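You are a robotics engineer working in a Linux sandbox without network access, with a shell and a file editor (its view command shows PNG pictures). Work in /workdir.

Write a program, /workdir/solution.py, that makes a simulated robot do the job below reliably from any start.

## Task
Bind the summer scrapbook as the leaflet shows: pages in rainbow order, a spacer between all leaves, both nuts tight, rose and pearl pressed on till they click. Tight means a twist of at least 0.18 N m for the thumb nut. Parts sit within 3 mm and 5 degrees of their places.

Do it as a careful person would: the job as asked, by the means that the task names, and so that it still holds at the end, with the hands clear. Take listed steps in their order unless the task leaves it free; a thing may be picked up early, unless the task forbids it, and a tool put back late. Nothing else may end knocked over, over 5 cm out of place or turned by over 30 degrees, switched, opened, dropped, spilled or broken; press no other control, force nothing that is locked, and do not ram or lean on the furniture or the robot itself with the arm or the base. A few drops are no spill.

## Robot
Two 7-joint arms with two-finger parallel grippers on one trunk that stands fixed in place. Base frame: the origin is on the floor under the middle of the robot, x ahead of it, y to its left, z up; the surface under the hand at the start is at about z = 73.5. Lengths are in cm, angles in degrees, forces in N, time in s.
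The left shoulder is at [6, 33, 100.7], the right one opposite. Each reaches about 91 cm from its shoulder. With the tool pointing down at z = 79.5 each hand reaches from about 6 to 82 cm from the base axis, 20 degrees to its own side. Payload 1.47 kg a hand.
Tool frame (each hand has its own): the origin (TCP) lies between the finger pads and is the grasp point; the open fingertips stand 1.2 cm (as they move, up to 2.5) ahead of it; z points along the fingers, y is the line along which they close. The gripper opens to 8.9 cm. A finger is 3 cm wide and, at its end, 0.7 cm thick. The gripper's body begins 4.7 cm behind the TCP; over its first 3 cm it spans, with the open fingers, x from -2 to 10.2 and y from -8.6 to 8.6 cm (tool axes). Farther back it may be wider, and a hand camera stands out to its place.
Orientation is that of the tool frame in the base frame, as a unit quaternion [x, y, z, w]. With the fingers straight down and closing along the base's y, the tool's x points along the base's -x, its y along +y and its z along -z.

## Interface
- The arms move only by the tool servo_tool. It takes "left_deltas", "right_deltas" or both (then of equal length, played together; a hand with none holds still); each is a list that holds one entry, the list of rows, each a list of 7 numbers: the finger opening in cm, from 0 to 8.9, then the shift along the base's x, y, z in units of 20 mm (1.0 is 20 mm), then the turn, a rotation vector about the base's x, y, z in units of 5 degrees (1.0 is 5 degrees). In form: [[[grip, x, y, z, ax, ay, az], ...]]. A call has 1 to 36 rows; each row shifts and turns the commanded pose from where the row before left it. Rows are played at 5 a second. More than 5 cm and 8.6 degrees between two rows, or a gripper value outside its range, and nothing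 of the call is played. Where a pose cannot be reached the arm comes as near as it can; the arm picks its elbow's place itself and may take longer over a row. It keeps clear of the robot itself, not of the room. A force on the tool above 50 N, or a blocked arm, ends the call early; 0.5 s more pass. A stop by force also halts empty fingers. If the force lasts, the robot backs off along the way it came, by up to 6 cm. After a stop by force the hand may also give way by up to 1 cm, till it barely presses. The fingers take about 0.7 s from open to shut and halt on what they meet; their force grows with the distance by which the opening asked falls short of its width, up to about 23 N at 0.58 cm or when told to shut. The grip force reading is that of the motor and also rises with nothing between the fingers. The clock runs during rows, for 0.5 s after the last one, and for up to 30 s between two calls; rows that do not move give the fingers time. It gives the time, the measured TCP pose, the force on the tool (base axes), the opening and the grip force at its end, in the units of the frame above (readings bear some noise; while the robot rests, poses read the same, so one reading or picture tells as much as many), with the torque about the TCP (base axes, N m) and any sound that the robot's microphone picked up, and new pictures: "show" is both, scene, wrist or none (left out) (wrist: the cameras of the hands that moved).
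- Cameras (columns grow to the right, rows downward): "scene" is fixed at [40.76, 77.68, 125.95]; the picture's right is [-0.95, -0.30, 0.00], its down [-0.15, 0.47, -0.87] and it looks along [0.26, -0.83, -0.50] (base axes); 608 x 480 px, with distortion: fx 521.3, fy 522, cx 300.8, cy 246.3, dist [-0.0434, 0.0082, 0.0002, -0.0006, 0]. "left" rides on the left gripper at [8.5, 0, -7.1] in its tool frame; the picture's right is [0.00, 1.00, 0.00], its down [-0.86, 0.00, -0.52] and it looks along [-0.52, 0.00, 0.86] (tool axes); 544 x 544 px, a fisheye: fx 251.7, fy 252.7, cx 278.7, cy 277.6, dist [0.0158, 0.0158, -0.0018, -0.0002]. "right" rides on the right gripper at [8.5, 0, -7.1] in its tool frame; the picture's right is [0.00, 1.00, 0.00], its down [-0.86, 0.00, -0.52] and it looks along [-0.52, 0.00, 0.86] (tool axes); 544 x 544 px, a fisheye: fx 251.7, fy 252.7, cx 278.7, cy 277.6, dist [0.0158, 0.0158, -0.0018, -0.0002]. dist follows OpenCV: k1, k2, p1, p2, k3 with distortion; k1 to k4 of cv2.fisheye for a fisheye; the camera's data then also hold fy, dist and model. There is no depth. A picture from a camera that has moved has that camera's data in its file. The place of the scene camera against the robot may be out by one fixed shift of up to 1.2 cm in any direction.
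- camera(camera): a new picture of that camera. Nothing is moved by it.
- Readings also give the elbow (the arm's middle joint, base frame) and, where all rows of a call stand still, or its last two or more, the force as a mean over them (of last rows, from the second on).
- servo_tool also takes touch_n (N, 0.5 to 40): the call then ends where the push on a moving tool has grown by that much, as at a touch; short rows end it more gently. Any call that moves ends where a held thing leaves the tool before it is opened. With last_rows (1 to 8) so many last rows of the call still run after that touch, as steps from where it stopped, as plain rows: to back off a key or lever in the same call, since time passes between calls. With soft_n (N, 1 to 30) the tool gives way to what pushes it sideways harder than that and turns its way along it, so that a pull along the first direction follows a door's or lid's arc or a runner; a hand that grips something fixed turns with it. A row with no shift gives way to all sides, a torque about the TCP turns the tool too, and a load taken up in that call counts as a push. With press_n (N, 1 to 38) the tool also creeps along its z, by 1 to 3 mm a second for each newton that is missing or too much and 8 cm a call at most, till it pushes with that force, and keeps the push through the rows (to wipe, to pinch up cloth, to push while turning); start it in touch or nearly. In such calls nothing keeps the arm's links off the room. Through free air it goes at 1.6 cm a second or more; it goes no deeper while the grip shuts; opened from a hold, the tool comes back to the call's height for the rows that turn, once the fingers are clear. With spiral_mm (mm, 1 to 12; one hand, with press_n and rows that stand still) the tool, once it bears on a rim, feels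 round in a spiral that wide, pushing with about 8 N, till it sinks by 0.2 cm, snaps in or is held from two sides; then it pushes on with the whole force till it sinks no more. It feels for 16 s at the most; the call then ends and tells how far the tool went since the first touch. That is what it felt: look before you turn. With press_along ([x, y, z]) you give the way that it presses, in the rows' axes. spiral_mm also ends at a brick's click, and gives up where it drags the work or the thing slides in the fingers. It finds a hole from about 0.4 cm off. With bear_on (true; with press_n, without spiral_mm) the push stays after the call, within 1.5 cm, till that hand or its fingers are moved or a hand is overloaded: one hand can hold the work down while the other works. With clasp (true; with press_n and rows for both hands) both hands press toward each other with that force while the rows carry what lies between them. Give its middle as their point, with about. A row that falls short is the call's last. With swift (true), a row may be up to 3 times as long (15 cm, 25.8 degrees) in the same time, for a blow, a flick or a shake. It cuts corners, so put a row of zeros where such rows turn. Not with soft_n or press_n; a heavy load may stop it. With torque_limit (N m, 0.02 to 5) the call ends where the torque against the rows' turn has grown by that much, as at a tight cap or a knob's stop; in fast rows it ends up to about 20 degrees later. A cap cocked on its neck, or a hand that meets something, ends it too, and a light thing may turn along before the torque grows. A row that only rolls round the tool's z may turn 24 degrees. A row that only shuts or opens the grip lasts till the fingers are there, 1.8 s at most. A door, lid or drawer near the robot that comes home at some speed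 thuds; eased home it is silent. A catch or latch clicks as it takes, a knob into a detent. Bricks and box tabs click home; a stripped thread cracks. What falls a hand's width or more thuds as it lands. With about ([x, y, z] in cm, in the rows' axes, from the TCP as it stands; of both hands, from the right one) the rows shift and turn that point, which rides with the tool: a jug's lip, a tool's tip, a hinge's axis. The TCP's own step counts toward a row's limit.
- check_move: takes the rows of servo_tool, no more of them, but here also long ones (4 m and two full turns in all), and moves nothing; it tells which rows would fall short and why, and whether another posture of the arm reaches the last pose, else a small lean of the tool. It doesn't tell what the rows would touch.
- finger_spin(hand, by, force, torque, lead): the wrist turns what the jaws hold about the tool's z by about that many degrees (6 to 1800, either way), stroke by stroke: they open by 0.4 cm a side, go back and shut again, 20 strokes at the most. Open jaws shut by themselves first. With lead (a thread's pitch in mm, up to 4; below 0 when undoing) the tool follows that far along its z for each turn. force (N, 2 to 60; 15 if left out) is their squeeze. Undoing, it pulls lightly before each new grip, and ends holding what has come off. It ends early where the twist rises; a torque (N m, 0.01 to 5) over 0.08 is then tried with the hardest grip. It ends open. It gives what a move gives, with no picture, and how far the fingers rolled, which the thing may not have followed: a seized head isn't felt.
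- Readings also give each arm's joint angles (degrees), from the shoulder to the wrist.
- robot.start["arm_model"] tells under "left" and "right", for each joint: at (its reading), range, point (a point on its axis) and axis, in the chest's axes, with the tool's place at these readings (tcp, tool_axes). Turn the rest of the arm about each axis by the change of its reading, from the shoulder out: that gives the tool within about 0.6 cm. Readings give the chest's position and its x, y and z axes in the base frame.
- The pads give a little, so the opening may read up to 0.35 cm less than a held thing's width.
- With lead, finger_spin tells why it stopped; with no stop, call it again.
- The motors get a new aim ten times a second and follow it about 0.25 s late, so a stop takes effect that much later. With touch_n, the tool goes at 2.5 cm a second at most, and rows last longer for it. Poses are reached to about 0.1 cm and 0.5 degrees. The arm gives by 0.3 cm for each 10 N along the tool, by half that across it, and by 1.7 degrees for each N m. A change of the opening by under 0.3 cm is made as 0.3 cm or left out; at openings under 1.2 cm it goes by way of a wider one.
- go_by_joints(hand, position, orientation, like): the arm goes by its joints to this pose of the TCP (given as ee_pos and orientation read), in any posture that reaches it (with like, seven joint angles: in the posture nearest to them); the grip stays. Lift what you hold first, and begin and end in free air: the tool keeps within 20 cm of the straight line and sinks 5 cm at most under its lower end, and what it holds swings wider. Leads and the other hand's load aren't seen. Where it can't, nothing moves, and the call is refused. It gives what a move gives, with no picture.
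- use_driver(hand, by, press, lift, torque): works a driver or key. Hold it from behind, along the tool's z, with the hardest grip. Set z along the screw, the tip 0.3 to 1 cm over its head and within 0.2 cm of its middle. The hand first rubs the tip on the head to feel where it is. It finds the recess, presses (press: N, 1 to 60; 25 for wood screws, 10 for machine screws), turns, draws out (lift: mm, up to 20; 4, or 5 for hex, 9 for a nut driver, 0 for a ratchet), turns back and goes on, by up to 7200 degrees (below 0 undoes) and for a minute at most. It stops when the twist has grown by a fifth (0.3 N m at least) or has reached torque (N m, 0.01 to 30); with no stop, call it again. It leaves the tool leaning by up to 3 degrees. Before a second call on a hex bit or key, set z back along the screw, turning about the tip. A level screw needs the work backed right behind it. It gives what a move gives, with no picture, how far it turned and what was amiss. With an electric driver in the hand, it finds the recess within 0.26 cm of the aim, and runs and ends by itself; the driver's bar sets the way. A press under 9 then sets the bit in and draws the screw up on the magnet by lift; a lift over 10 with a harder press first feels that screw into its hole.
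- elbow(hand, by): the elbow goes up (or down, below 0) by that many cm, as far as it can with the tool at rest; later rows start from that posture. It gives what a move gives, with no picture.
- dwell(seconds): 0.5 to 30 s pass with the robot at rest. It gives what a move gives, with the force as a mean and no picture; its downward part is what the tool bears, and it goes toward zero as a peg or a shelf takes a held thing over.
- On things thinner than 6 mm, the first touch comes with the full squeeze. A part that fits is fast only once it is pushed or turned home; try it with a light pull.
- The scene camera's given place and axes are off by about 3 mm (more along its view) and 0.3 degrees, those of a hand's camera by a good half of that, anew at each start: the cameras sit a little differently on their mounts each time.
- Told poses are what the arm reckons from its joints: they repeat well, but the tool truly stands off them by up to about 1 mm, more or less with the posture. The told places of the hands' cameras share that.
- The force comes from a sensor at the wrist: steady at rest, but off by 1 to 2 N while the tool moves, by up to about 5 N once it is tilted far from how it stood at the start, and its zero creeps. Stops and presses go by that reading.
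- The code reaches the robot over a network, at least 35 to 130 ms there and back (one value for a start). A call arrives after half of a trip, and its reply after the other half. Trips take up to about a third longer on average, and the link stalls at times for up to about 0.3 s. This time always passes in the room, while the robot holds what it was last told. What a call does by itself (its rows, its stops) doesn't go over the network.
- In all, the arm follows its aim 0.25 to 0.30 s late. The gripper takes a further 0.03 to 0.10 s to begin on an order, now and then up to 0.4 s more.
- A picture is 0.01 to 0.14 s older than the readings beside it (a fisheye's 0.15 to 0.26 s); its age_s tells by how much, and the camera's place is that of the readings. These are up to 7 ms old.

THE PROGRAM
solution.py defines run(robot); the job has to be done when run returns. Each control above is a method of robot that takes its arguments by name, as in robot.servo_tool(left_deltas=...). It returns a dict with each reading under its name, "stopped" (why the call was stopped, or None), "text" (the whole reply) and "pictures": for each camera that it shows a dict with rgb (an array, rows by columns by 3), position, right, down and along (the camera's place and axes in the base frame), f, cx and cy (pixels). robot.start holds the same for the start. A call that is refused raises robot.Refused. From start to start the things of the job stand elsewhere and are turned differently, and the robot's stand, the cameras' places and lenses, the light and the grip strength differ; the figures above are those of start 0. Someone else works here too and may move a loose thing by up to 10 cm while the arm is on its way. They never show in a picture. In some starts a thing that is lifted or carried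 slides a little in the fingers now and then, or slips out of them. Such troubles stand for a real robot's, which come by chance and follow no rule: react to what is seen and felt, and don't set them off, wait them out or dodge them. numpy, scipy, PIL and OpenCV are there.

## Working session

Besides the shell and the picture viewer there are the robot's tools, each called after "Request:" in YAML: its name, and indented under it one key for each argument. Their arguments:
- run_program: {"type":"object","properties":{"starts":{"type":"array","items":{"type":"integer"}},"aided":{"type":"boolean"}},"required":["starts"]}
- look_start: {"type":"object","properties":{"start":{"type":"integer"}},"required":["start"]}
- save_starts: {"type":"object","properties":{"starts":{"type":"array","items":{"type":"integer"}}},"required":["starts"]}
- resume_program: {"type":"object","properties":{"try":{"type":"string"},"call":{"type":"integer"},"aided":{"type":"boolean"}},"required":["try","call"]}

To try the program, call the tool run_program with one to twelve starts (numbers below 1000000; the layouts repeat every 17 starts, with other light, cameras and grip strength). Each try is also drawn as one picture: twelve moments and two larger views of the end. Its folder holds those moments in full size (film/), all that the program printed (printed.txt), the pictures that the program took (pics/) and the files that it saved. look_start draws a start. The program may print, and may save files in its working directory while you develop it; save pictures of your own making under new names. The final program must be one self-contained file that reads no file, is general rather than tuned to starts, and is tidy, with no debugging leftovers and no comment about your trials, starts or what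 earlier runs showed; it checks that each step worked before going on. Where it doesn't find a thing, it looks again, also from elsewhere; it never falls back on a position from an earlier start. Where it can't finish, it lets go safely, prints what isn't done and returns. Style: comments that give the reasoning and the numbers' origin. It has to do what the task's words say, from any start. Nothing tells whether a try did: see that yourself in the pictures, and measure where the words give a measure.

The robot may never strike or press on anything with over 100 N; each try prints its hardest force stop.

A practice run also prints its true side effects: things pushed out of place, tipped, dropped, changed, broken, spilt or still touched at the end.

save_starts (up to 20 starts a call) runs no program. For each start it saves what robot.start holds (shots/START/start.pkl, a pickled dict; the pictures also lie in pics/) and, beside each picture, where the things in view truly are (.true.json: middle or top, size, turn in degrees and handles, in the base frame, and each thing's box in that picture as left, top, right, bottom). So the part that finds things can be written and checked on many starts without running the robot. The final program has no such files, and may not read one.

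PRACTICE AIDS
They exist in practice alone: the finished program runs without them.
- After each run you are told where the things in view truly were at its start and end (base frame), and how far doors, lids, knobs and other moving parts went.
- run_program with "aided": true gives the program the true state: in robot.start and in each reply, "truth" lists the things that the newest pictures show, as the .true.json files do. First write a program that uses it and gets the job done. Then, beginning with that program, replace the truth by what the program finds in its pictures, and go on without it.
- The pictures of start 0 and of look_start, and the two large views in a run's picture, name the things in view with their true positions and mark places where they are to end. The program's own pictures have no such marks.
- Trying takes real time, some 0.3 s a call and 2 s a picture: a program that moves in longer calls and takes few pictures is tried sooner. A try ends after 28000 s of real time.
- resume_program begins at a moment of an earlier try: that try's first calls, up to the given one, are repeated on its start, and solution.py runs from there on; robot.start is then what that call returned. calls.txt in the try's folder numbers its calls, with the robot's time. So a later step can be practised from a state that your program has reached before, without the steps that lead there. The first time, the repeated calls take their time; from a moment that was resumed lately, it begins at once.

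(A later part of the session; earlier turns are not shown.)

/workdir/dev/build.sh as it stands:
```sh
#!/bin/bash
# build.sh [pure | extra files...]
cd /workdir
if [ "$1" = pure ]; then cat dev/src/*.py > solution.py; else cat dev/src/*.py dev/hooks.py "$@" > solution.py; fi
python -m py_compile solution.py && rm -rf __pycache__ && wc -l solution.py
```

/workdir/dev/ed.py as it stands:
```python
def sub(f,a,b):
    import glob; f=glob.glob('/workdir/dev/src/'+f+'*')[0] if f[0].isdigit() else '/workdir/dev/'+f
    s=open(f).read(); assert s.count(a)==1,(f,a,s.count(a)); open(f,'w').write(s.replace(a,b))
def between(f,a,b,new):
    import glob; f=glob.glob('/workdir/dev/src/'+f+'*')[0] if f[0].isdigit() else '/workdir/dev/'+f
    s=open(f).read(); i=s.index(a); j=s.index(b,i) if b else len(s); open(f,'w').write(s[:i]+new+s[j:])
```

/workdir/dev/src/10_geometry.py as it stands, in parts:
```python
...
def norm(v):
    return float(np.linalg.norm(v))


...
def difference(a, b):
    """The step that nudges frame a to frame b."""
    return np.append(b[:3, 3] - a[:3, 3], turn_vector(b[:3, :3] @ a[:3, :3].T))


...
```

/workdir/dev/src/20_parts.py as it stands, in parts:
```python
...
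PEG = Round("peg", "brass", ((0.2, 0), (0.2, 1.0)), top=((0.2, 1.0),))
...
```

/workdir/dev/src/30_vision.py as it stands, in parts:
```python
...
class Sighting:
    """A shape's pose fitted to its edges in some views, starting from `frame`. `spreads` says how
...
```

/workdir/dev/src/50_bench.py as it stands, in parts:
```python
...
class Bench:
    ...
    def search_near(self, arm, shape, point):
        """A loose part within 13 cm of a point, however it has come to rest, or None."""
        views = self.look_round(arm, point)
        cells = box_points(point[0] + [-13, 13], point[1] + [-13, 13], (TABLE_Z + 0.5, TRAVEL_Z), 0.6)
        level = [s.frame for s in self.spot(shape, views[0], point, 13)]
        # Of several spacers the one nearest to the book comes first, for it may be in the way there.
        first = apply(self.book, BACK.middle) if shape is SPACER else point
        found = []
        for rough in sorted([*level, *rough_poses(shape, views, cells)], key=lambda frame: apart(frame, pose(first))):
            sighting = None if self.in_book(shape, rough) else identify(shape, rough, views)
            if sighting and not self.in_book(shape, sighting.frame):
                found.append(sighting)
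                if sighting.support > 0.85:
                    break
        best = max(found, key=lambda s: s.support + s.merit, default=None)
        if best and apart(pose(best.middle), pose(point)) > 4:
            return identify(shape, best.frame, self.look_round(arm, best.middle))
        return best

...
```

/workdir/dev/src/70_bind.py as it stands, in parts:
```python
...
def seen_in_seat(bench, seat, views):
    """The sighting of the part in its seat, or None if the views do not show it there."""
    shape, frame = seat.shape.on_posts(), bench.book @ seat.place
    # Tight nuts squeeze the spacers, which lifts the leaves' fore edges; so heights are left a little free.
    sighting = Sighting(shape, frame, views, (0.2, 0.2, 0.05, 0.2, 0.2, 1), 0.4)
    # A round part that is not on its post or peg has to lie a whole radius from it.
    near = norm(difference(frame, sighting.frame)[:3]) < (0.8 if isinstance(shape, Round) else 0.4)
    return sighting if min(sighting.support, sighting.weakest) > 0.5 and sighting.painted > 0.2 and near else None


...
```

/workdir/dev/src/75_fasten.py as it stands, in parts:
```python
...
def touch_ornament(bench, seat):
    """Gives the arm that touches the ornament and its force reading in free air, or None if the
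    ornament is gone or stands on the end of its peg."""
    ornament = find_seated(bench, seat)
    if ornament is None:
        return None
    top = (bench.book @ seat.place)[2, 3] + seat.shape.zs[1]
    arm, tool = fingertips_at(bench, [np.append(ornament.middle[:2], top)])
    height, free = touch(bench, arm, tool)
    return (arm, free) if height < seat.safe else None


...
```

```bash
cd /workdir/dev && python - <<'E'
from ed import *
between('70','    # Tight nuts squeeze the spacers','    return sighting if min','''    # A round part may be at any height on its post or peg; if not on it, it lies a whole radius away.
    rise, leeway = (0.25, shape.radius) if isinstance(shape, Round) else (0.05, 0.4)
    sighting = Sighting(shape, frame, views, (0.2, 0.2, rise, 0.2, 0.2, 1), 0.4)
    near = norm(difference(frame, sighting.frame)[:3]) < leeway
''')
sub('75','''    return (arm, free) if height < seat.safe else None''','''    # Tight nuts squeeze the spacers, which lifts the cover's fore edge; so up to 5 mm are usual.
    return (arm, free) if height < 0.7 * PEG.zs[1] else None''')
sub('50','if sighting.support > 0.85:','if sighting.support > 0.85 and sighting.merit > 0.32:')
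E
./build.sh dev/x13.py
```

```text
1940 solution.py
```

Request:
run_program:
  starts: [138,140,141,142,145,146,147,148,149,150,151,152]
  aided: true

```text
start 138: the program ran to its end; ended at 1557 s after 773 calls; force stops 0; side effects: none; picture: runs/045_start138/film.png
truly, at the start (base frame, cm): spacer strip middle [67.5, 29.1, 75.5], turned -90.0 degrees; scrapbook page middle [53.5, 23.6, 75.7], turned -90.0 degrees; spacer strip middle [67.5, 25.5, 75.5], turned -90.0 degrees; scrapbook page middle [53.5, -25.4, 75.7], turned -90.0 degrees; spacer strip middle [67.5, 21.9, 75.5], turned -90.0 degrees; scrapbook page middle [53.5, 7.6, 75.7], turned -90.0 degrees; spacer strip middle [67.5, 18.3, 75.5], turned -90.0 degrees; scrapbook page middle [53.5, -41.4, 75.7], turned -90.0 degrees; spacer strip middle [67.5, -38.9, 75.5], turned -90.0 degrees; scrapbook page middle [53.0, -8.9, 75.7], turned -90.0 degrees; spacer strip middle [67.5, -42.5, 75.5], turned -90.0 degrees; scrapbook page middle [66.3, 7.6, 75.7], turned -90.0 degrees; spacer strip middle [67.5, -46.1, 75.5], turned -90.0 degrees; scrapbook front cover middle [71.2, -28.9, 75.8], turned -3.0 degrees; binding bar middle [67.5, -35.3, 75.4], turned -90.0 degrees; thumb nut middle [76.5, 21.5, 75.1], turned -90.0 degrees
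truly, at the end (base frame, cm): spacer strip middle [66.3, -3.0, 75.1], turned -90.0 degrees; scrapbook page middle [66.4, -8.9, 75.8], turned -90.0 degrees; spacer strip middle [66.3, -3.0, 75.9], turned -90.0 degrees; scrapbook page middle [66.4, -8.9, 76.6], turned -90.0 degrees; spacer strip middle [66.4, -3.0, 76.6], turned -90.0 degrees; scrapbook page middle [66.4, -8.8, 77.4], turned -90.0 degrees; spacer strip middle [66.3, -2.9, 77.4], turned -90.0 degrees; scrapbook page middle [66.4, -8.8, 78.2], turned -90.0 degrees; spacer strip middle [66.3, -3.0, 78.2], turned -90.0 degrees; scrapbook page middle [66.4, -8.8, 79.0], turned -90.0 degrees; spacer strip middle [66.3, -3.0, 79.0], turned -90.0 degrees; scrapbook page middle [66.4, -8.8, 79.9], turned -90.0 degrees; spacer strip middle [66.3, -3.0, 79.7], turned -90.0 degrees; scrapbook front cover middle [66.3, -8.3, 80.9], turned -90.0 degrees; binding bar middle [66.3, -2.9, 80.6], turned -90.0 degrees; thumb nut middle [69.4, -2.9, 81.5], turned -171.0 degrees
799 the left hand did not arrive: the held thing left the tool (injected)
881 the left hand did not arrive: the held thing left the tool (injected)
906 the thumb nut has moved
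1557 The scrapbook is bound.

start 140: the program ran to its end; ended at 1980 s after 974 calls; force stops 0; side effects: none; picture: runs/045_start140/film.png
truly, at the start (base frame, cm): spacer strip middle [67.5, 34.1, 75.5], turned -90.0 degrees; scrapbook page middle [53.5, 28.6, 75.7], turned -90.0 degrees; spacer strip middle [67.5, 30.5, 75.5], turned -90.0 degrees; scrapbook page middle [53.5, -20.4, 75.7], turned -90.0 degrees; spacer strip middle [67.5, 26.9, 75.5], turned -90.0 degrees; scrapbook page middle [53.5, 12.6, 75.7], turned -90.0 degrees; spacer strip middle [67.5, 23.3, 75.5], turned -90.0 degrees; scrapbook page middle [53.5, -36.4, 75.7], turned -90.0 degrees; spacer strip middle [67.5, -33.9, 75.5], turned -90.0 degrees; scrapbook page middle [53.0, -3.9, 75.7], turned -90.0 degrees; spacer strip middle [67.5, -37.5, 75.5], turned -90.0 degrees; scrapbook page middle [66.3, 12.6, 75.7], turned -90.0 degrees; spacer strip middle [67.5, -41.1, 75.5], turned -90.0 degrees; scrapbook front cover middle [66.3, -20.0, 75.9], turned -90.0 degrees; binding bar middle [67.5, -30.3, 75.4], turned -90.0 degrees; thumb nut middle [76.0, 27.4, 75.1], turned 61.0 degrees
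truly, at the end (base frame, cm): spacer strip middle [66.4, 2.1, 75.1], turned -90.0 degrees; scrapbook page middle [66.5, -3.9, 75.8], turned -90.0 degrees; spacer strip middle [66.4, 2.0, 75.9], turned -90.0 degrees; scrapbook page middle [66.4, -3.8, 76.6], turned -90.0 degrees; spacer strip middle [66.4, 2.0, 76.7], turned -90.0 degrees; scrapbook page middle [66.4, -3.8, 77.4], turned -90.0 degrees; spacer strip middle [66.4, 2.1, 77.4], turned -90.0 degrees; scrapbook page middle [66.4, -3.8, 78.2], turned -90.0 degrees; spacer strip middle [66.4, 2.0, 78.2], turned -90.0 degrees; scrapbook page middle [66.4, -3.8, 79.0], turned -90.0 degrees; spacer strip middle [66.4, 2.0, 79.0], turned -90.0 degrees; scrapbook page middle [66.4, -3.8, 79.9], turned -90.0 degrees; spacer strip middle [66.3, 2.0, 79.7], turned -90.0 degrees; scrapbook front cover middle [66.4, -3.3, 80.9], turned -90.0 degrees; binding bar middle [66.3, 2.1, 80.6], turned -90.0 degrees; thumb nut middle [69.4, 2.1, 81.5], turned 55.0 degrees
834 the left hand did not arrive: the held thing left the tool (injected)
1677 the right hand did not arrive: the held thing left the tool (injected)
1723 the right hand did not arrive: the held thing left the tool (injected)
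1980 The scrapbook is bound.

start 141: the program ran to its end; ended at 2246 s after 1229 calls; force stops 0; side effects: none; picture: runs/045_start141/film.png
truly, at the start (base frame, cm): spacer strip middle [67.5, 29.1, 75.5], turned -90.0 degrees; scrapbook page middle [53.5, 23.6, 75.7], turned -90.0 degrees; spacer strip middle [67.5, 25.5, 75.5], turned -90.0 degrees; scrapbook page middle [53.5, -25.4, 75.7], turned -90.0 degrees; spacer strip middle [67.5, 21.9, 75.5], turned -90.0 degrees; scrapbook page middle [53.5, 7.6, 75.7], turned -90.0 degrees; spacer strip middle [67.5, 18.3, 75.5], turned -90.0 degrees; scrapbook page middle [53.5, -41.4, 75.7], turned -90.0 degrees; spacer strip middle [67.5, -38.9, 75.5], turned -90.0 degrees; scrapbook page middle [53.0, -8.9, 75.7], turned -90.0 degrees; spacer strip middle [67.5, -42.5, 75.5], turned -90.0 degrees; scrapbook page middle [66.3, 7.6, 75.7], turned -90.0 degrees; spacer strip middle [67.5, -46.1, 75.5], turned -90.0 degrees; scrapbook front cover middle [69.7, -26.1, 75.9], turned 161.0 degrees; binding bar middle [67.5, -35.3, 75.4], turned -90.0 degrees; thumb nut middle [75.5, 20.5, 75.1], turned -22.0 degrees
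truly, at the end (base frame, cm): spacer strip middle [66.3, -2.9, 77.4], turned -90.0 degrees; scrapbook page middle [66.4, -8.8, 75.8], turned -90.0 degrees; spacer strip middle [66.4, -2.9, 76.7], turned -90.0 degrees; scrapbook page middle [66.4, -8.8, 76.6], turned -90.0 degrees; spacer strip middle [66.4, -2.9, 75.9], turned -90.0 degrees; scrapbook page middle [66.3, -8.8, 77.4], turned -90.0 degrees; spacer strip middle [66.3, -2.9, 75.1], turned -90.0 degrees; scrapbook page middle [66.4, -8.8, 78.2], turned -90.0 degrees; spacer strip middle [66.3, -3.0, 78.2], turned -90.0 degrees; scrapbook page middle [66.4, -8.8, 79.0], turned -90.0 degrees; spacer strip middle [66.3, -3.0, 79.0], turned -90.0 degrees; scrapbook page middle [66.3, -8.8, 79.9], turned -90.0 degrees; spacer strip middle [66.4, -3.0, 79.7], turned -90.0 degrees; scrapbook front cover middle [66.3, -8.4, 80.9], turned -90.0 degrees; binding bar middle [66.3, -2.9, 80.6], turned -90.0 degrees; thumb nut middle [69.4, -2.9, 81.5], turned -93.0 degrees
104 the left hand did not arrive: stopped in row 3 (left hand): the held thing left the tool; the commanded pose is now the measured one
264 the left hand did not arrive: the held thing left the tool (injected)
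339 the right hand did not arrive: stopped in row 8 (right hand): the held thing left the tool; the commanded pose is now the measured one
785 the right hand did not arrive: the held thing left the tool (injected)
1076 the right hand did not arrive: stopped in row 7 (right hand): the held thing left the tool; the commanded pose is now the measured one
1232 the left hand did not arrive: the held thing left the tool (injected)
1300 the left hand did not arrive: stopped in row 6 (left hand): the held thing left the tool; the commanded pose is now the measured one
1370 the left hand did not arrive: the held thing left the tool (injected)
1443 the thumb nut has moved
2008 the right hand did not arrive: the held thing left the tool (injected)
2083 the right hand did not arrive: the held thing left the tool (injected)
2246 The scrapbook is bound.

start 142: the program ran to its end; ended at 2220 s after 1162 calls; force stops 1, the hardest at 50 N; side effects: none; picture: runs/045_start142/film.png
truly, at the start (base frame, cm): spacer strip middle [67.5, 19.1, 75.5], turned -90.0 degrees; scrapbook page middle [53.5, 13.6, 75.7], turned -90.0 degrees; spacer strip middle [67.5, 15.5, 75.5], turned -90.0 degrees; scrapbook page middle [53.5, -35.4, 75.7], turned -90.0 degrees; spacer strip middle [67.5, 11.9, 75.5], turned -90.0 degrees; scrapbook page middle [53.5, -2.4, 75.7], turned -90.0 degrees; spacer strip middle [67.5, 8.3, 75.5], turned -90.0 degrees; scrapbook page middle [53.5, -51.4, 75.7], turned -90.0 degrees; spacer strip middle [67.5, -48.9, 75.5], turned -90.0 degrees; scrapbook page middle [53.0, -18.9, 75.7], turned -90.0 degrees; spacer strip middle [67.5, -52.5, 75.5], turned -90.0 degrees; scrapbook page middle [66.3, -2.4, 75.7], turned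 -90.0 degrees; spacer strip middle [67.5, -56.1, 75.5], turned -90.0 degrees; scrapbook front cover middle [66.3, -35.0, 75.9], turned -90.0 degrees; binding bar middle [67.5, -45.3, 75.4], turned -90.0 degrees; thumb nut middle [76.5, 11.5, 75.1], turned -90.0 degrees
truly, at the end (base frame, cm): scrapbook page middle [66.4, -18.9, 75.8], turned -90.0 degrees; scrapbook page middle [66.4, -18.9, 76.6], turned -89.0 degrees; scrapbook page middle [66.3, -18.9, 77.4], turned -90.0 degrees; scrapbook page middle [66.4, -18.9, 78.2], turned -90.0 degrees; scrapbook page middle [66.3, -18.9, 79.1], turned -90.0 degrees; scrapbook page middle [66.2, -18.8, 79.9], turned -90.0 degrees; scrapbook front cover middle [66.3, -18.4, 80.9], turned -90.0 degrees; binding bar middle [66.2, -12.9, 80.6], turned -90.0 degrees; thumb nut middle [69.3, -13.0, 81.5], turned -135.0 degrees; thumb nut middle [63.3, -13.0, 81.5], turned -171.0 degrees; pearl stud middle [63.6, -22.4, 81.6], turned -120.0 degrees; blue shorts middle [64.7, 43.4, 76.7], its own corners (two of the hem, then the upper outer ends) [[60.2, 44.8, 73.6], [61.5, 32.1, 73.6], [72.4, 31.7, 74.1], [74.8, 44.7, 73.8]], the middle of its top edge [67.3, 35.7, 73.6], 19% lying open
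105 the left hand did not arrive: the held thing left the tool (injected)
747 the right hand did not arrive: the held thing left the tool (injected)
770 the right hand did not arrive: the held thing left the tool (injected)
812 the fingers do not get down beside the spacer
837 the fingers do not get down beside the spacer
862 the fingers do not get down beside the spacer
916 the fingers do not get down beside the spacer
940 the fingers do not get down beside the spacer
965 the fingers do not get down beside the spacer
1019 the fingers do not get down beside the spacer
1044 the fingers do not get down beside the spacer
1068 the fingers do not get down beside the spacer
1144 the fingers do not get down beside the spacer
1168 the fingers do not get down beside the spacer
1194 the fingers do not get down beside the spacer
1531 the left hand did not arrive: the held thing left the tool (injected)
2220 The scrapbook is bound.

start 145: the program ran to its end; ended at 1521 s after 810 calls; force stops 0; side effects: none; picture: runs/045_start145/film.png
truly, at the start (base frame, cm): spacer strip middle [67.5, 24.1, 75.5], turned -90.0 degrees; scrapbook page middle [53.5, 18.6, 75.7], turned -90.0 degrees; spacer strip middle [67.5, 20.5, 75.5], turned -90.0 degrees; scrapbook page middle [53.5, -30.4, 75.7], turned -90.0 degrees; spacer strip middle [67.5, 16.9, 75.5], turned -90.0 degrees; scrapbook page middle [53.5, 2.6, 75.7], turned -90.0 degrees; spacer strip middle [67.5, 13.3, 75.5], turned -90.0 degrees; scrapbook page middle [53.5, -46.4, 75.7], turned -90.0 degrees; spacer strip middle [67.5, -43.9, 75.5], turned -90.0 degrees; scrapbook page middle [53.0, -13.9, 75.7], turned -90.0 degrees; spacer strip middle [67.5, -47.5, 75.5], turned -90.0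 degrees; scrapbook page middle [66.3, 2.6, 75.7], turned -90.0 degrees; spacer strip middle [67.5, -51.1, 75.5], turned -90.0 degrees; scrapbook front cover middle [66.3, -30.0, 75.9], turned -90.0 degrees; binding bar middle [67.5, -40.3, 75.4], turned -90.0 degrees; thumb nut middle [75.1, 17.0, 75.1], turned 47.0 degrees
truly, at the end (base frame, cm): scrapbook page middle [66.4, -13.8, 75.8], turned -89.0 degrees; scrapbook page middle [66.4, -13.9, 76.6], turned -90.0 degrees; scrapbook page middle [66.4, -13.9, 77.4], turned -90.0 degrees; scrapbook page middle [66.4, -13.9, 78.2], turned -90.0 degrees; scrapbook page middle [66.4, -13.8, 79.0], turned -90.0 degrees; scrapbook page middle [66.3, -13.9, 79.9], turned -90.0 degrees; scrapbook front cover middle [66.4, -13.4, 80.9], turned -90.0 degrees; binding bar middle [66.3, -7.9, 80.6], turned -90.0 degrees; thumb nut middle [69.3, -7.9, 81.5], turned -8.0 degrees; thumb nut middle [63.3, -8.0, 81.5], turned -167.0 degrees; rose stud middle [63.6, -13.0, 81.4], turned 46.0 degrees; pearl stud middle [63.6, -17.4, 81.6], turned -167.0 degrees; blue shorts middle [64.7, 48.4, 76.7], its own corners (two of the hem, then the upper outer ends) [[60.2, 49.8, 73.6], [61.5, 37.1, 73.6], [72.4, 36.7, 74.1], [74.8, 49.7, 73.8]], the middle of its top edge [67.3, 40.7, 73.6], 19% lying open
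235 the right hand did not arrive: stopped in row 7 (right hand): the held thing left the tool; the commanded pose is now the measured one
393 the left hand did not arrive: the held thing left the tool (injected)
755 the right hand did not arrive: stopped in row 5 (right hand): the held thing left the tool; the commanded pose is now the measured one
787 the right hand did not arrive: the held thing left the tool (injected)
902 the left hand did not arrive: the held thing left the tool (injected)
1521 The scrapbook is bound.

start 146: the program ran to its end; ended at 1543 s after 778 calls; force stops 0; side effects: none; picture: runs/045_start146/film.png
truly, at the start (base frame, cm): spacer strip middle [72.5, 29.1, 75.5], turned -90.0 degrees; scrapbook page middle [58.5, 23.6, 75.7], turned -90.0 degrees; spacer strip middle [72.5, 25.5, 75.5], turned -90.0 degrees; scrapbook page middle [58.5, -25.4, 75.7], turned -90.0 degrees; spacer strip middle [72.5, 21.9, 75.5], turned -90.0 degrees; scrapbook page middle [58.5, 7.6, 75.7], turned -90.0 degrees; spacer strip middle [72.5, 18.3, 75.5], turned -90.0 degrees; scrapbook page middle [58.5, -41.4, 75.7], turned -90.0 degrees; spacer strip middle [72.5, -38.9, 75.5], turned -90.0 degrees; scrapbook page middle [58.0, -8.9, 75.7], turned -90.0 degrees; spacer strip middle [72.5, -42.5, 75.5], turned -90.0 degrees; scrapbook page middle [71.3, 7.6, 75.7], turned -90.0 degrees; spacer strip middle [72.5, -46.1, 75.5], turned -90.0 degrees; scrapbook front cover middle [71.3, -25.0, 75.9], turned -90.0 degrees; binding bar middle [72.5, -35.3, 75.4], turned -90.0 degrees; thumb nut middle [83.4, 20.9, 75.1], turned 59.0 degrees
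truly, at the end (base frame, cm): spacer strip middle [71.4, -3.0, 75.1], turned -90.0 degrees; scrapbook page middle [71.4, -8.9, 75.8], turned -90.0 degrees; spacer strip middle [71.3, -3.0, 75.9], turned -90.0 degrees; scrapbook page middle [71.3, -8.9, 76.6], turned -90.0 degrees; spacer strip middle [71.3, -3.0, 76.7], turned -90.0 degrees; scrapbook page middle [71.4, -8.9, 77.4], turned -90.0 degrees; spacer strip middle [71.3, -3.0, 77.4], turned -90.0 degrees; scrapbook page middle [71.3, -8.9, 78.2], turned -90.0 degrees; spacer strip middle [71.3, -3.0, 78.2], turned -90.0 degrees; scrapbook page middle [71.2, -8.9, 79.0], turned -90.0 degrees; spacer strip middle [71.3, -3.0, 79.0], turned -90.0 degrees; scrapbook page middle [71.2, -8.9, 79.9], turned -90.0 degrees; spacer strip middle [71.3, -3.0, 79.7], turned -91.0 degrees; scrapbook front cover middle [71.3, -8.4, 80.9], turned -90.0 degrees; binding bar middle [71.3, -2.9, 80.6], turned -90.0 degrees; thumb nut middle [74.3, -3.0, 81.5], turned -7.0 degrees
375 the left hand did not arrive: the held thing left the tool (injected)
733 the right hand did not arrive: the held thing left the tool (injected)
1477 the right hand did not arrive: the held thing left the tool (injected)
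1543 The scrapbook is bound.

start 147: the program ran to its end; ended at 1661 s after 896 calls; force stops 0; side effects: none; picture: runs/045_start147/film.png
truly, at the start (base frame, cm): spacer strip middle [67.5, 24.1, 75.5], turned -90.0 degrees; scrapbook page middle [53.5, 18.6, 75.7], turned -90.0 degrees; spacer strip middle [67.5, 20.5, 75.5], turned -90.0 degrees; scrapbook page middle [53.5, -30.4, 75.7], turned -90.0 degrees; spacer strip middle [67.5, 16.9, 75.5], turned -90.0 degrees; scrapbook page middle [53.5, 2.6, 75.7], turned -90.0 degrees; spacer strip middle [67.5, 13.3, 75.5], turned -90.0 degrees; scrapbook page middle [53.5, -46.4, 75.7], turned -90.0 degrees; spacer strip middle [67.5, -43.9, 75.5], turned -90.0 degrees; scrapbook page middle [53.0, -13.9, 75.7], turned -90.0 degrees; spacer strip middle [67.5, -47.5, 75.5], turned -90.0 degrees; scrapbook page middle [66.3, 2.6, 75.7], turned -90.0 degrees; spacer strip middle [67.5, -51.1, 75.5], turned -90.0 degrees; scrapbook front cover middle [66.3, -30.0, 75.9], turned -90.0 degrees; binding bar middle [67.5, -40.3, 75.4], turned -90.0 degrees; thumb nut middle [76.5, 16.5, 75.1], turned -90.0 degrees
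truly, at the end (base frame, cm): spacer strip middle [66.3, -7.9, 75.1], turned -89.0 degrees; scrapbook page middle [66.4, -13.8, 75.8], turned -90.0 degrees; spacer strip middle [66.3, -7.9, 77.4], turned -90.0 degrees; scrapbook page middle [66.4, -13.8, 76.6], turned -89.0 degrees; spacer strip middle [66.4, -7.9, 76.7], turned -90.0 degrees; scrapbook page middle [66.4, -13.8, 77.4], turned -90.0 degrees; spacer strip middle [66.3, -8.0, 75.9], turned -89.0 degrees; scrapbook page middle [66.4, -13.8, 78.2], turned -90.0 degrees; spacer strip middle [66.3, -8.0, 78.2], turned -90.0 degrees; scrapbook page middle [66.3, -13.9, 79.0], turned -90.0 degrees; spacer strip middle [66.3, -8.0, 79.0], turned -90.0 degrees; scrapbook page middle [66.3, -13.9, 79.9], turned -90.0 degrees; spacer strip middle [66.3, -8.0, 79.7], turned -90.0 degrees; scrapbook front cover middle [66.3, -13.4, 80.9], turned -90.0 degrees; binding bar middle [66.3, -7.9, 80.6], turned -90.0 degrees; thumb nut middle [69.3, -7.9, 81.5], turned -147.0 degrees
190 the left hand did not arrive: the held thing left the tool (injected)
326 the left hand did not arrive: the held thing left the tool (injected)
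822 the right hand did not arrive: the held thing left the tool (injected)
1538 the right hand did not arrive: the held thing left the tool (injected)
1661 The scrapbook is bound.

start 148: the program ran to its end; ended at 1847 s after 1024 calls; force stops 0; side effects: none; picture: runs/045_start148/film.png
truly, at the start (base frame, cm): spacer strip middle [67.5, 39.1, 75.5], turned -90.0 degrees; scrapbook page middle [53.5, 33.6, 75.7], turned -90.0 degrees; spacer strip middle [67.5, 35.5, 75.5], turned -90.0 degrees; scrapbook page middle [53.5, -15.4, 75.7], turned -90.0 degrees; spacer strip middle [67.5, 31.9, 75.5], turned -90.0 degrees; scrapbook page middle [53.5, 17.6, 75.7], turned -90.0 degrees; spacer strip middle [67.5, 28.3, 75.5], turned -90.0 degrees; scrapbook page middle [53.5, -31.4, 75.7], turned -90.0 degrees; spacer strip middle [67.5, -28.9, 75.5], turned -90.0 degrees; scrapbook page middle [53.0, 1.1, 75.7], turned -90.0 degrees; spacer strip middle [67.5, -32.5, 75.5], turned -90.0 degrees; scrapbook page middle [66.3, 17.6, 75.7], turned -90.0 degrees; spacer strip middle [67.5, -36.1, 75.5], turned -90.0 degrees; scrapbook front cover middle [66.3, -15.0, 75.9], turned -90.0 degrees; binding bar middle [67.5, -25.3, 75.4], turned -90.0 degrees; thumb nut middle [76.5, 31.5, 75.1], turned -90.0 degrees
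truly, at the end (base frame, cm): scrapbook page middle [66.3, 1.2, 75.8], turned -90.0 degrees; scrapbook page middle [66.3, 1.2, 76.6], turned -90.0 degrees; scrapbook page middle [66.3, 1.2, 77.4], turned -90.0 degrees; scrapbook page middle [66.3, 1.2, 78.2], turned -90.0 degrees; scrapbook page middle [66.3, 1.2, 79.0], turned -90.0 degrees; scrapbook page middle [66.3, 1.2, 79.9], turned -90.0 degrees; scrapbook front cover middle [66.3, 1.6, 80.9], turned -89.0 degrees; binding bar middle [66.2, 7.1, 80.6], turned 90.0 degrees; thumb nut middle [69.3, 7.1, 81.5], turned -53.0 degrees; thumb nut middle [63.3, 7.1, 81.5], turned 4.0 degrees; rose stud middle [63.5, 2.0, 81.4], turned 107.0 degrees; pearl stud middle [63.6, -2.4, 81.6], turned 35.0 degrees; blue shorts middle [64.7, 63.4, 76.7], its own corners (two of the hem, then the upper outer ends) [[60.2, 64.8, 73.6], [61.5, 52.1, 73.6], [72.4, 51.7, 74.1], [74.8, 64.7, 73.8]], the middle of its top edge [67.3, 55.7, 73.6], 19% lying open
185 the left hand did not arrive: the held thing left the tool (injected)
814 the right hand did not arrive: the held thing left the tool (injected)
893 the right hand did not arrive: stopped in row 9 (right hand): the held thing left the tool; the commanded pose is now the measured one
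1024 the left hand did not arrive: stopped in row 6 (left hand): the held thing left the tool; the commanded pose is now the measured one
1847 The scrapbook is bound.

start 149: the program ran to its end; ended at 1806 s after 938 calls; force stops 0; side effects: none; picture: runs/045_start149/film.png
truly, at the start (base frame, cm): spacer strip middle [67.5, 39.1, 75.5], turned -90.0 degrees; scrapbook page middle [53.5, 33.6, 75.7], turned -90.0 degrees; spacer strip middle [67.5, 35.5, 75.5], turned -90.0 degrees; scrapbook page middle [53.5, -15.4, 75.7], turned -90.0 degrees; spacer strip middle [67.5, 31.9, 75.5], turned -90.0 degrees; scrapbook page middle [53.5, 17.6, 75.7], turned -90.0 degrees; spacer strip middle [67.5, 28.3, 75.5], turned -90.0 degrees; scrapbook page middle [53.5, -31.4, 75.7], turned -90.0 degrees; spacer strip middle [67.5, -28.9, 75.5], turned -90.0 degrees; scrapbook page middle [53.0, 1.1, 75.7], turned -90.0 degrees; spacer strip middle [67.5, -32.5, 75.5], turned -90.0 degrees; scrapbook page middle [66.3, 17.6, 75.7], turned -90.0 degrees; spacer strip middle [67.5, -36.1, 75.5], turned -90.0 degrees; scrapbook front cover middle [66.3, -15.0, 75.9], turned -90.0 degrees; binding bar middle [67.5, -25.3, 75.4], turned -90.0 degrees; thumb nut middle [76.5, 31.5, 75.1], turned -90.0 degrees
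truly, at the end (base frame, cm): scrapbook page middle [66.4, 1.2, 75.8], turned -90.0 degrees; spacer strip middle [66.4, 7.1, 75.9], turned -90.0 degrees; scrapbook page middle [66.3, 1.1, 76.6], turned -90.0 degrees; scrapbook page middle [66.4, 1.1, 77.4], turned -90.0 degrees; scrapbook page middle [66.4, 1.1, 78.2], turned -90.0 degrees; scrapbook page middle [66.3, 1.1, 79.0], turned -90.0 degrees; scrapbook page middle [66.3, 1.2, 79.9], turned -90.0 degrees; scrapbook front cover middle [66.3, 1.7, 80.9], turned -90.0 degrees; binding bar middle [66.3, 7.1, 80.6], turned -90.0 degrees; thumb nut middle [63.4, 7.1, 81.5], turned -3.0 degrees; thumb nut middle [69.4, 7.1, 81.5], turned -12.0 degrees; rose stud middle [63.5, 2.1, 81.4], turned -50.0 degrees; pearl stud middle [63.5, -2.3, 81.6], turned 175.0 degrees; blue shorts middle [64.7, 63.4, 76.7], its own corners (two of the hem, then the upper outer ends) [[60.2, 64.8, 73.6], [61.5, 52.1, 73.6], [72.4, 51.7, 74.1], [74.8, 64.7, 73.8]], the middle of its top edge [67.3, 55.7, 73.6], 19% lying open
347 the left hand did not arrive: the held thing left the tool (injected)
822 the left hand did not arrive: the held thing left the tool (injected)
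1747 the right hand did not arrive: the held thing left the tool (injected)
1806 The scrapbook is bound.

start 150: the program ran to its end; ended at 1814 s after 959 calls; force stops 0; side effects: none; picture: runs/045_start150/film.png
truly, at the start (base frame, cm): spacer strip middle [67.5, 29.1, 75.5], turned -90.0 degrees; scrapbook page middle [53.5, 23.6, 75.7], turned -90.0 degrees; spacer strip middle [67.5, 25.5, 75.5], turned -90.0 degrees; scrapbook page middle [53.5, -25.4, 75.7], turned -90.0 degrees; spacer strip middle [67.5, 21.9, 75.5], turned -90.0 degrees; scrapbook page middle [53.5, 7.6, 75.7], turned -90.0 degrees; spacer strip middle [67.5, 18.3, 75.5], turned -90.0 degrees; scrapbook page middle [53.5, -41.4, 75.7], turned -90.0 degrees; spacer strip middle [67.5, -38.9, 75.5], turned -90.0 degrees; scrapbook page middle [53.0, -8.9, 75.7], turned -90.0 degrees; spacer strip middle [67.5, -42.5, 75.5], turned -90.0 degrees; scrapbook page middle [66.3, 7.6, 75.7], turned -90.0 degrees; spacer strip middle [67.5, -46.1, 75.5], turned -90.0 degrees; scrapbook front cover middle [66.3, -25.0, 75.9], turned -90.0 degrees; binding bar middle [67.5, -35.3, 75.4], turned -90.0 degrees; thumb nut middle [76.5, 21.5, 75.1], turned -90.0 degrees
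truly, at the end (base frame, cm): scrapbook page middle [66.3, -8.8, 75.8], turned -90.0 degrees; scrapbook page middle [66.3, -8.8, 76.6], turned -90.0 degrees; scrapbook page middle [66.3, -8.8, 77.4], turned -90.0 degrees; scrapbook page middle [66.3, -8.8, 78.2], turned -90.0 degrees; scrapbook front cover middle [66.3, -8.4, 80.9], turned -90.0 degrees; binding bar middle [66.3, -2.9, 80.6], turned -90.0 degrees; thumb nut middle [69.3, -2.9, 81.5], turned -151.0 degrees; thumb nut middle [63.3, -2.9, 81.5], turned -48.0 degrees; blue shorts middle [64.7, 53.4, 76.7], its own corners (two of the hem, then the upper outer ends) [[60.2, 54.8, 73.6], [61.5, 42.1, 73.6], [72.4, 41.7, 74.1], [74.8, 54.7, 73.8]], the middle of its top edge [67.3, 45.7, 73.6], 19% lying open
205 the left hand did not arrive: the held thing left the tool (injected)
537 the left hand did not arrive: stopped in row 5 (left hand): the held thing left the tool; the commanded pose is now the measured one
951 the right hand did not arrive: the held thing left the tool (injected)
1814 The scrapbook is bound.

start 151: the program ran to its end; ended at 2046 s after 1169 calls; force stops 0; side effects: none; picture: runs/045_start151/film.png
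truly, at the start (base frame, cm): spacer strip middle [67.5, 29.1, 75.5], turned -90.0 degrees; scrapbook page middle [53.5, 23.6, 75.7], turned -90.0 degrees; spacer strip middle [67.5, 25.5, 75.5], turned -90.0 degrees; scrapbook page middle [53.5, -25.4, 75.7], turned -90.0 degrees; spacer strip middle [67.5, 21.9, 75.5], turned -90.0 degrees; scrapbook page middle [53.5, 7.6, 75.7], turned -90.0 degrees; spacer strip middle [67.5, 18.3, 75.5], turned -90.0 degrees; scrapbook page middle [53.5, -41.4, 75.7], turned -90.0 degrees; spacer strip middle [67.5, -38.9, 75.5], turned -90.0 degrees; scrapbook page middle [53.0, -8.9, 75.7], turned -90.0 degrees; spacer strip middle [67.5, -42.5, 75.5], turned -90.0 degrees; scrapbook page middle [66.3, 7.6, 75.7], turned -90.0 degrees; spacer strip middle [67.5, -46.1, 75.5], turned -90.0 degrees; scrapbook front cover middle [66.3, -25.0, 75.9], turned -90.0 degrees; binding bar middle [67.5, -35.3, 75.4], turned -90.0 degrees; thumb nut middle [76.5, 21.5, 75.1], turned -90.0 degrees
truly, at the end (base frame, cm): spacer strip middle [66.3, -3.0, 75.1], turned -90.0 degrees; scrapbook page middle [66.3, -8.9, 75.8], turned -90.0 degrees; spacer strip middle [66.3, -3.0, 75.9], turned -90.0 degrees; scrapbook page middle [66.2, -8.9, 76.6], turned -90.0 degrees; spacer strip middle [66.2, -3.0, 77.4], turned -90.0 degrees; scrapbook page middle [66.3, -8.9, 77.4], turned -90.0 degrees; spacer strip middle [66.2, -3.0, 76.6], turned -90.0 degrees; scrapbook page middle [66.3, -8.9, 78.2], turned -90.0 degrees; spacer strip middle [66.3, -3.1, 78.2], turned -90.0 degrees; scrapbook page middle [66.3, -8.9, 79.1], turned -90.0 degrees; spacer strip middle [66.2, -3.1, 79.0], turned -90.0 degrees; scrapbook page middle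 [66.3, -8.9, 79.9], turned -90.0 degrees; spacer strip middle [66.2, -3.1, 79.7], turned -90.0 degrees; scrapbook front cover middle [66.3, -8.5, 80.9], turned -89.0 degrees; binding bar middle [66.2, -3.0, 80.6], turned -90.0 degrees; thumb nut middle [63.3, -3.0, 81.5], turned -161.0 degrees
272 the left hand did not arrive: the held thing left the tool (injected)
302 the left hand did not arrive: the held thing left the tool (injected)
792 the right hand did not arrive: the held thing left the tool (injected)
917 the left hand did not arrive: stopped in row 7 (left hand): the held thing left the tool; the commanded pose is now the measured one
997 the fingers do not get down beside the thumb nut
1021 the fingers do not get down beside the thumb nut
1126 the thumb nut has moved
1205 the left hand did not arrive: the held thing left the tool (injected)
1848 the right hand did not arrive: it fell short
2041 no loose rose is to be seen
2046 Not done: put on the rose, press home the rose, put on the pearl, press home the pearl.

start 152: the program ran to its end; ended at 1597 s after 822 calls; force stops 0; side effects: none; picture: runs/045_start152/film.png
truly, at the start (base frame, cm): spacer strip middle [72.5, 29.1, 75.5], turned -90.0 degrees; scrapbook page middle [58.5, 23.6, 75.7], turned -90.0 degrees; spacer strip middle [72.5, 25.5, 75.5], turned -90.0 degrees; scrapbook page middle [58.5, -25.4, 75.7], turned -90.0 degrees; spacer strip middle [72.5, 21.9, 75.5], turned -90.0 degrees; scrapbook page middle [58.5, 7.6, 75.7], turned -90.0 degrees; spacer strip middle [72.5, 18.3, 75.5], turned -90.0 degrees; scrapbook page middle [58.5, -41.4, 75.7], turned -90.0 degrees; spacer strip middle [72.5, -38.9, 75.5], turned -90.0 degrees; scrapbook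 page middle [58.0, -8.9, 75.7], turned -90.0 degrees; spacer strip middle [72.5, -42.5, 75.5], turned -90.0 degrees; scrapbook page middle [71.3, 7.6, 75.7], turned -90.0 degrees; spacer strip middle [72.5, -46.1, 75.5], turned -90.0 degrees; scrapbook front cover middle [71.3, -25.0, 75.9], turned -90.0 degrees; binding bar middle [72.5, -35.3, 75.4], turned -90.0 degrees; thumb nut middle [81.5, 21.5, 75.1], turned -90.0 degrees
truly, at the end (base frame, cm): spacer strip middle [71.4, -2.9, 75.1], turned -90.0 degrees; scrapbook page middle [71.4, -8.8, 75.8], turned -90.0 degrees; spacer strip middle [71.4, -2.9, 75.9], turned -90.0 degrees; scrapbook page middle [71.4, -8.8, 76.6], turned -90.0 degrees; spacer strip middle [71.4, -2.9, 76.6], turned -90.0 degrees; scrapbook page middle [71.4, -8.8, 77.4], turned -90.0 degrees; spacer strip middle [71.4, -2.9, 77.4], turned -90.0 degrees; scrapbook page middle [71.4, -8.8, 78.2], turned -90.0 degrees; spacer strip middle [71.3, -3.0, 78.2], turned -90.0 degrees; scrapbook page middle [71.4, -8.8, 79.0], turned -90.0 degrees; spacer strip middle [71.3, -3.0, 79.0], turned -90.0 degrees; scrapbook page middle [71.4, -8.8, 79.9], turned -90.0 degrees; spacer strip middle [71.3, -3.0, 79.7], turned -90.0 degrees; scrapbook front cover middle [71.3, -8.4, 80.9], turned -90.0 degrees; binding bar middle [71.3, -2.9, 80.6], turned -90.0 degrees; thumb nut middle [68.3, -3.0, 81.5], turned -171.0 degrees
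202 the left hand did not arrive: the held thing left the tool (injected)
685 the right hand did not arrive: the held thing left the tool (injected)
712 the right hand did not arrive: the held thing left the tool (injected)
816 the thumb nut has moved
855 the left hand did not arrive: the held thing left the tool (injected)
1597 The scrapbook is bound.
```

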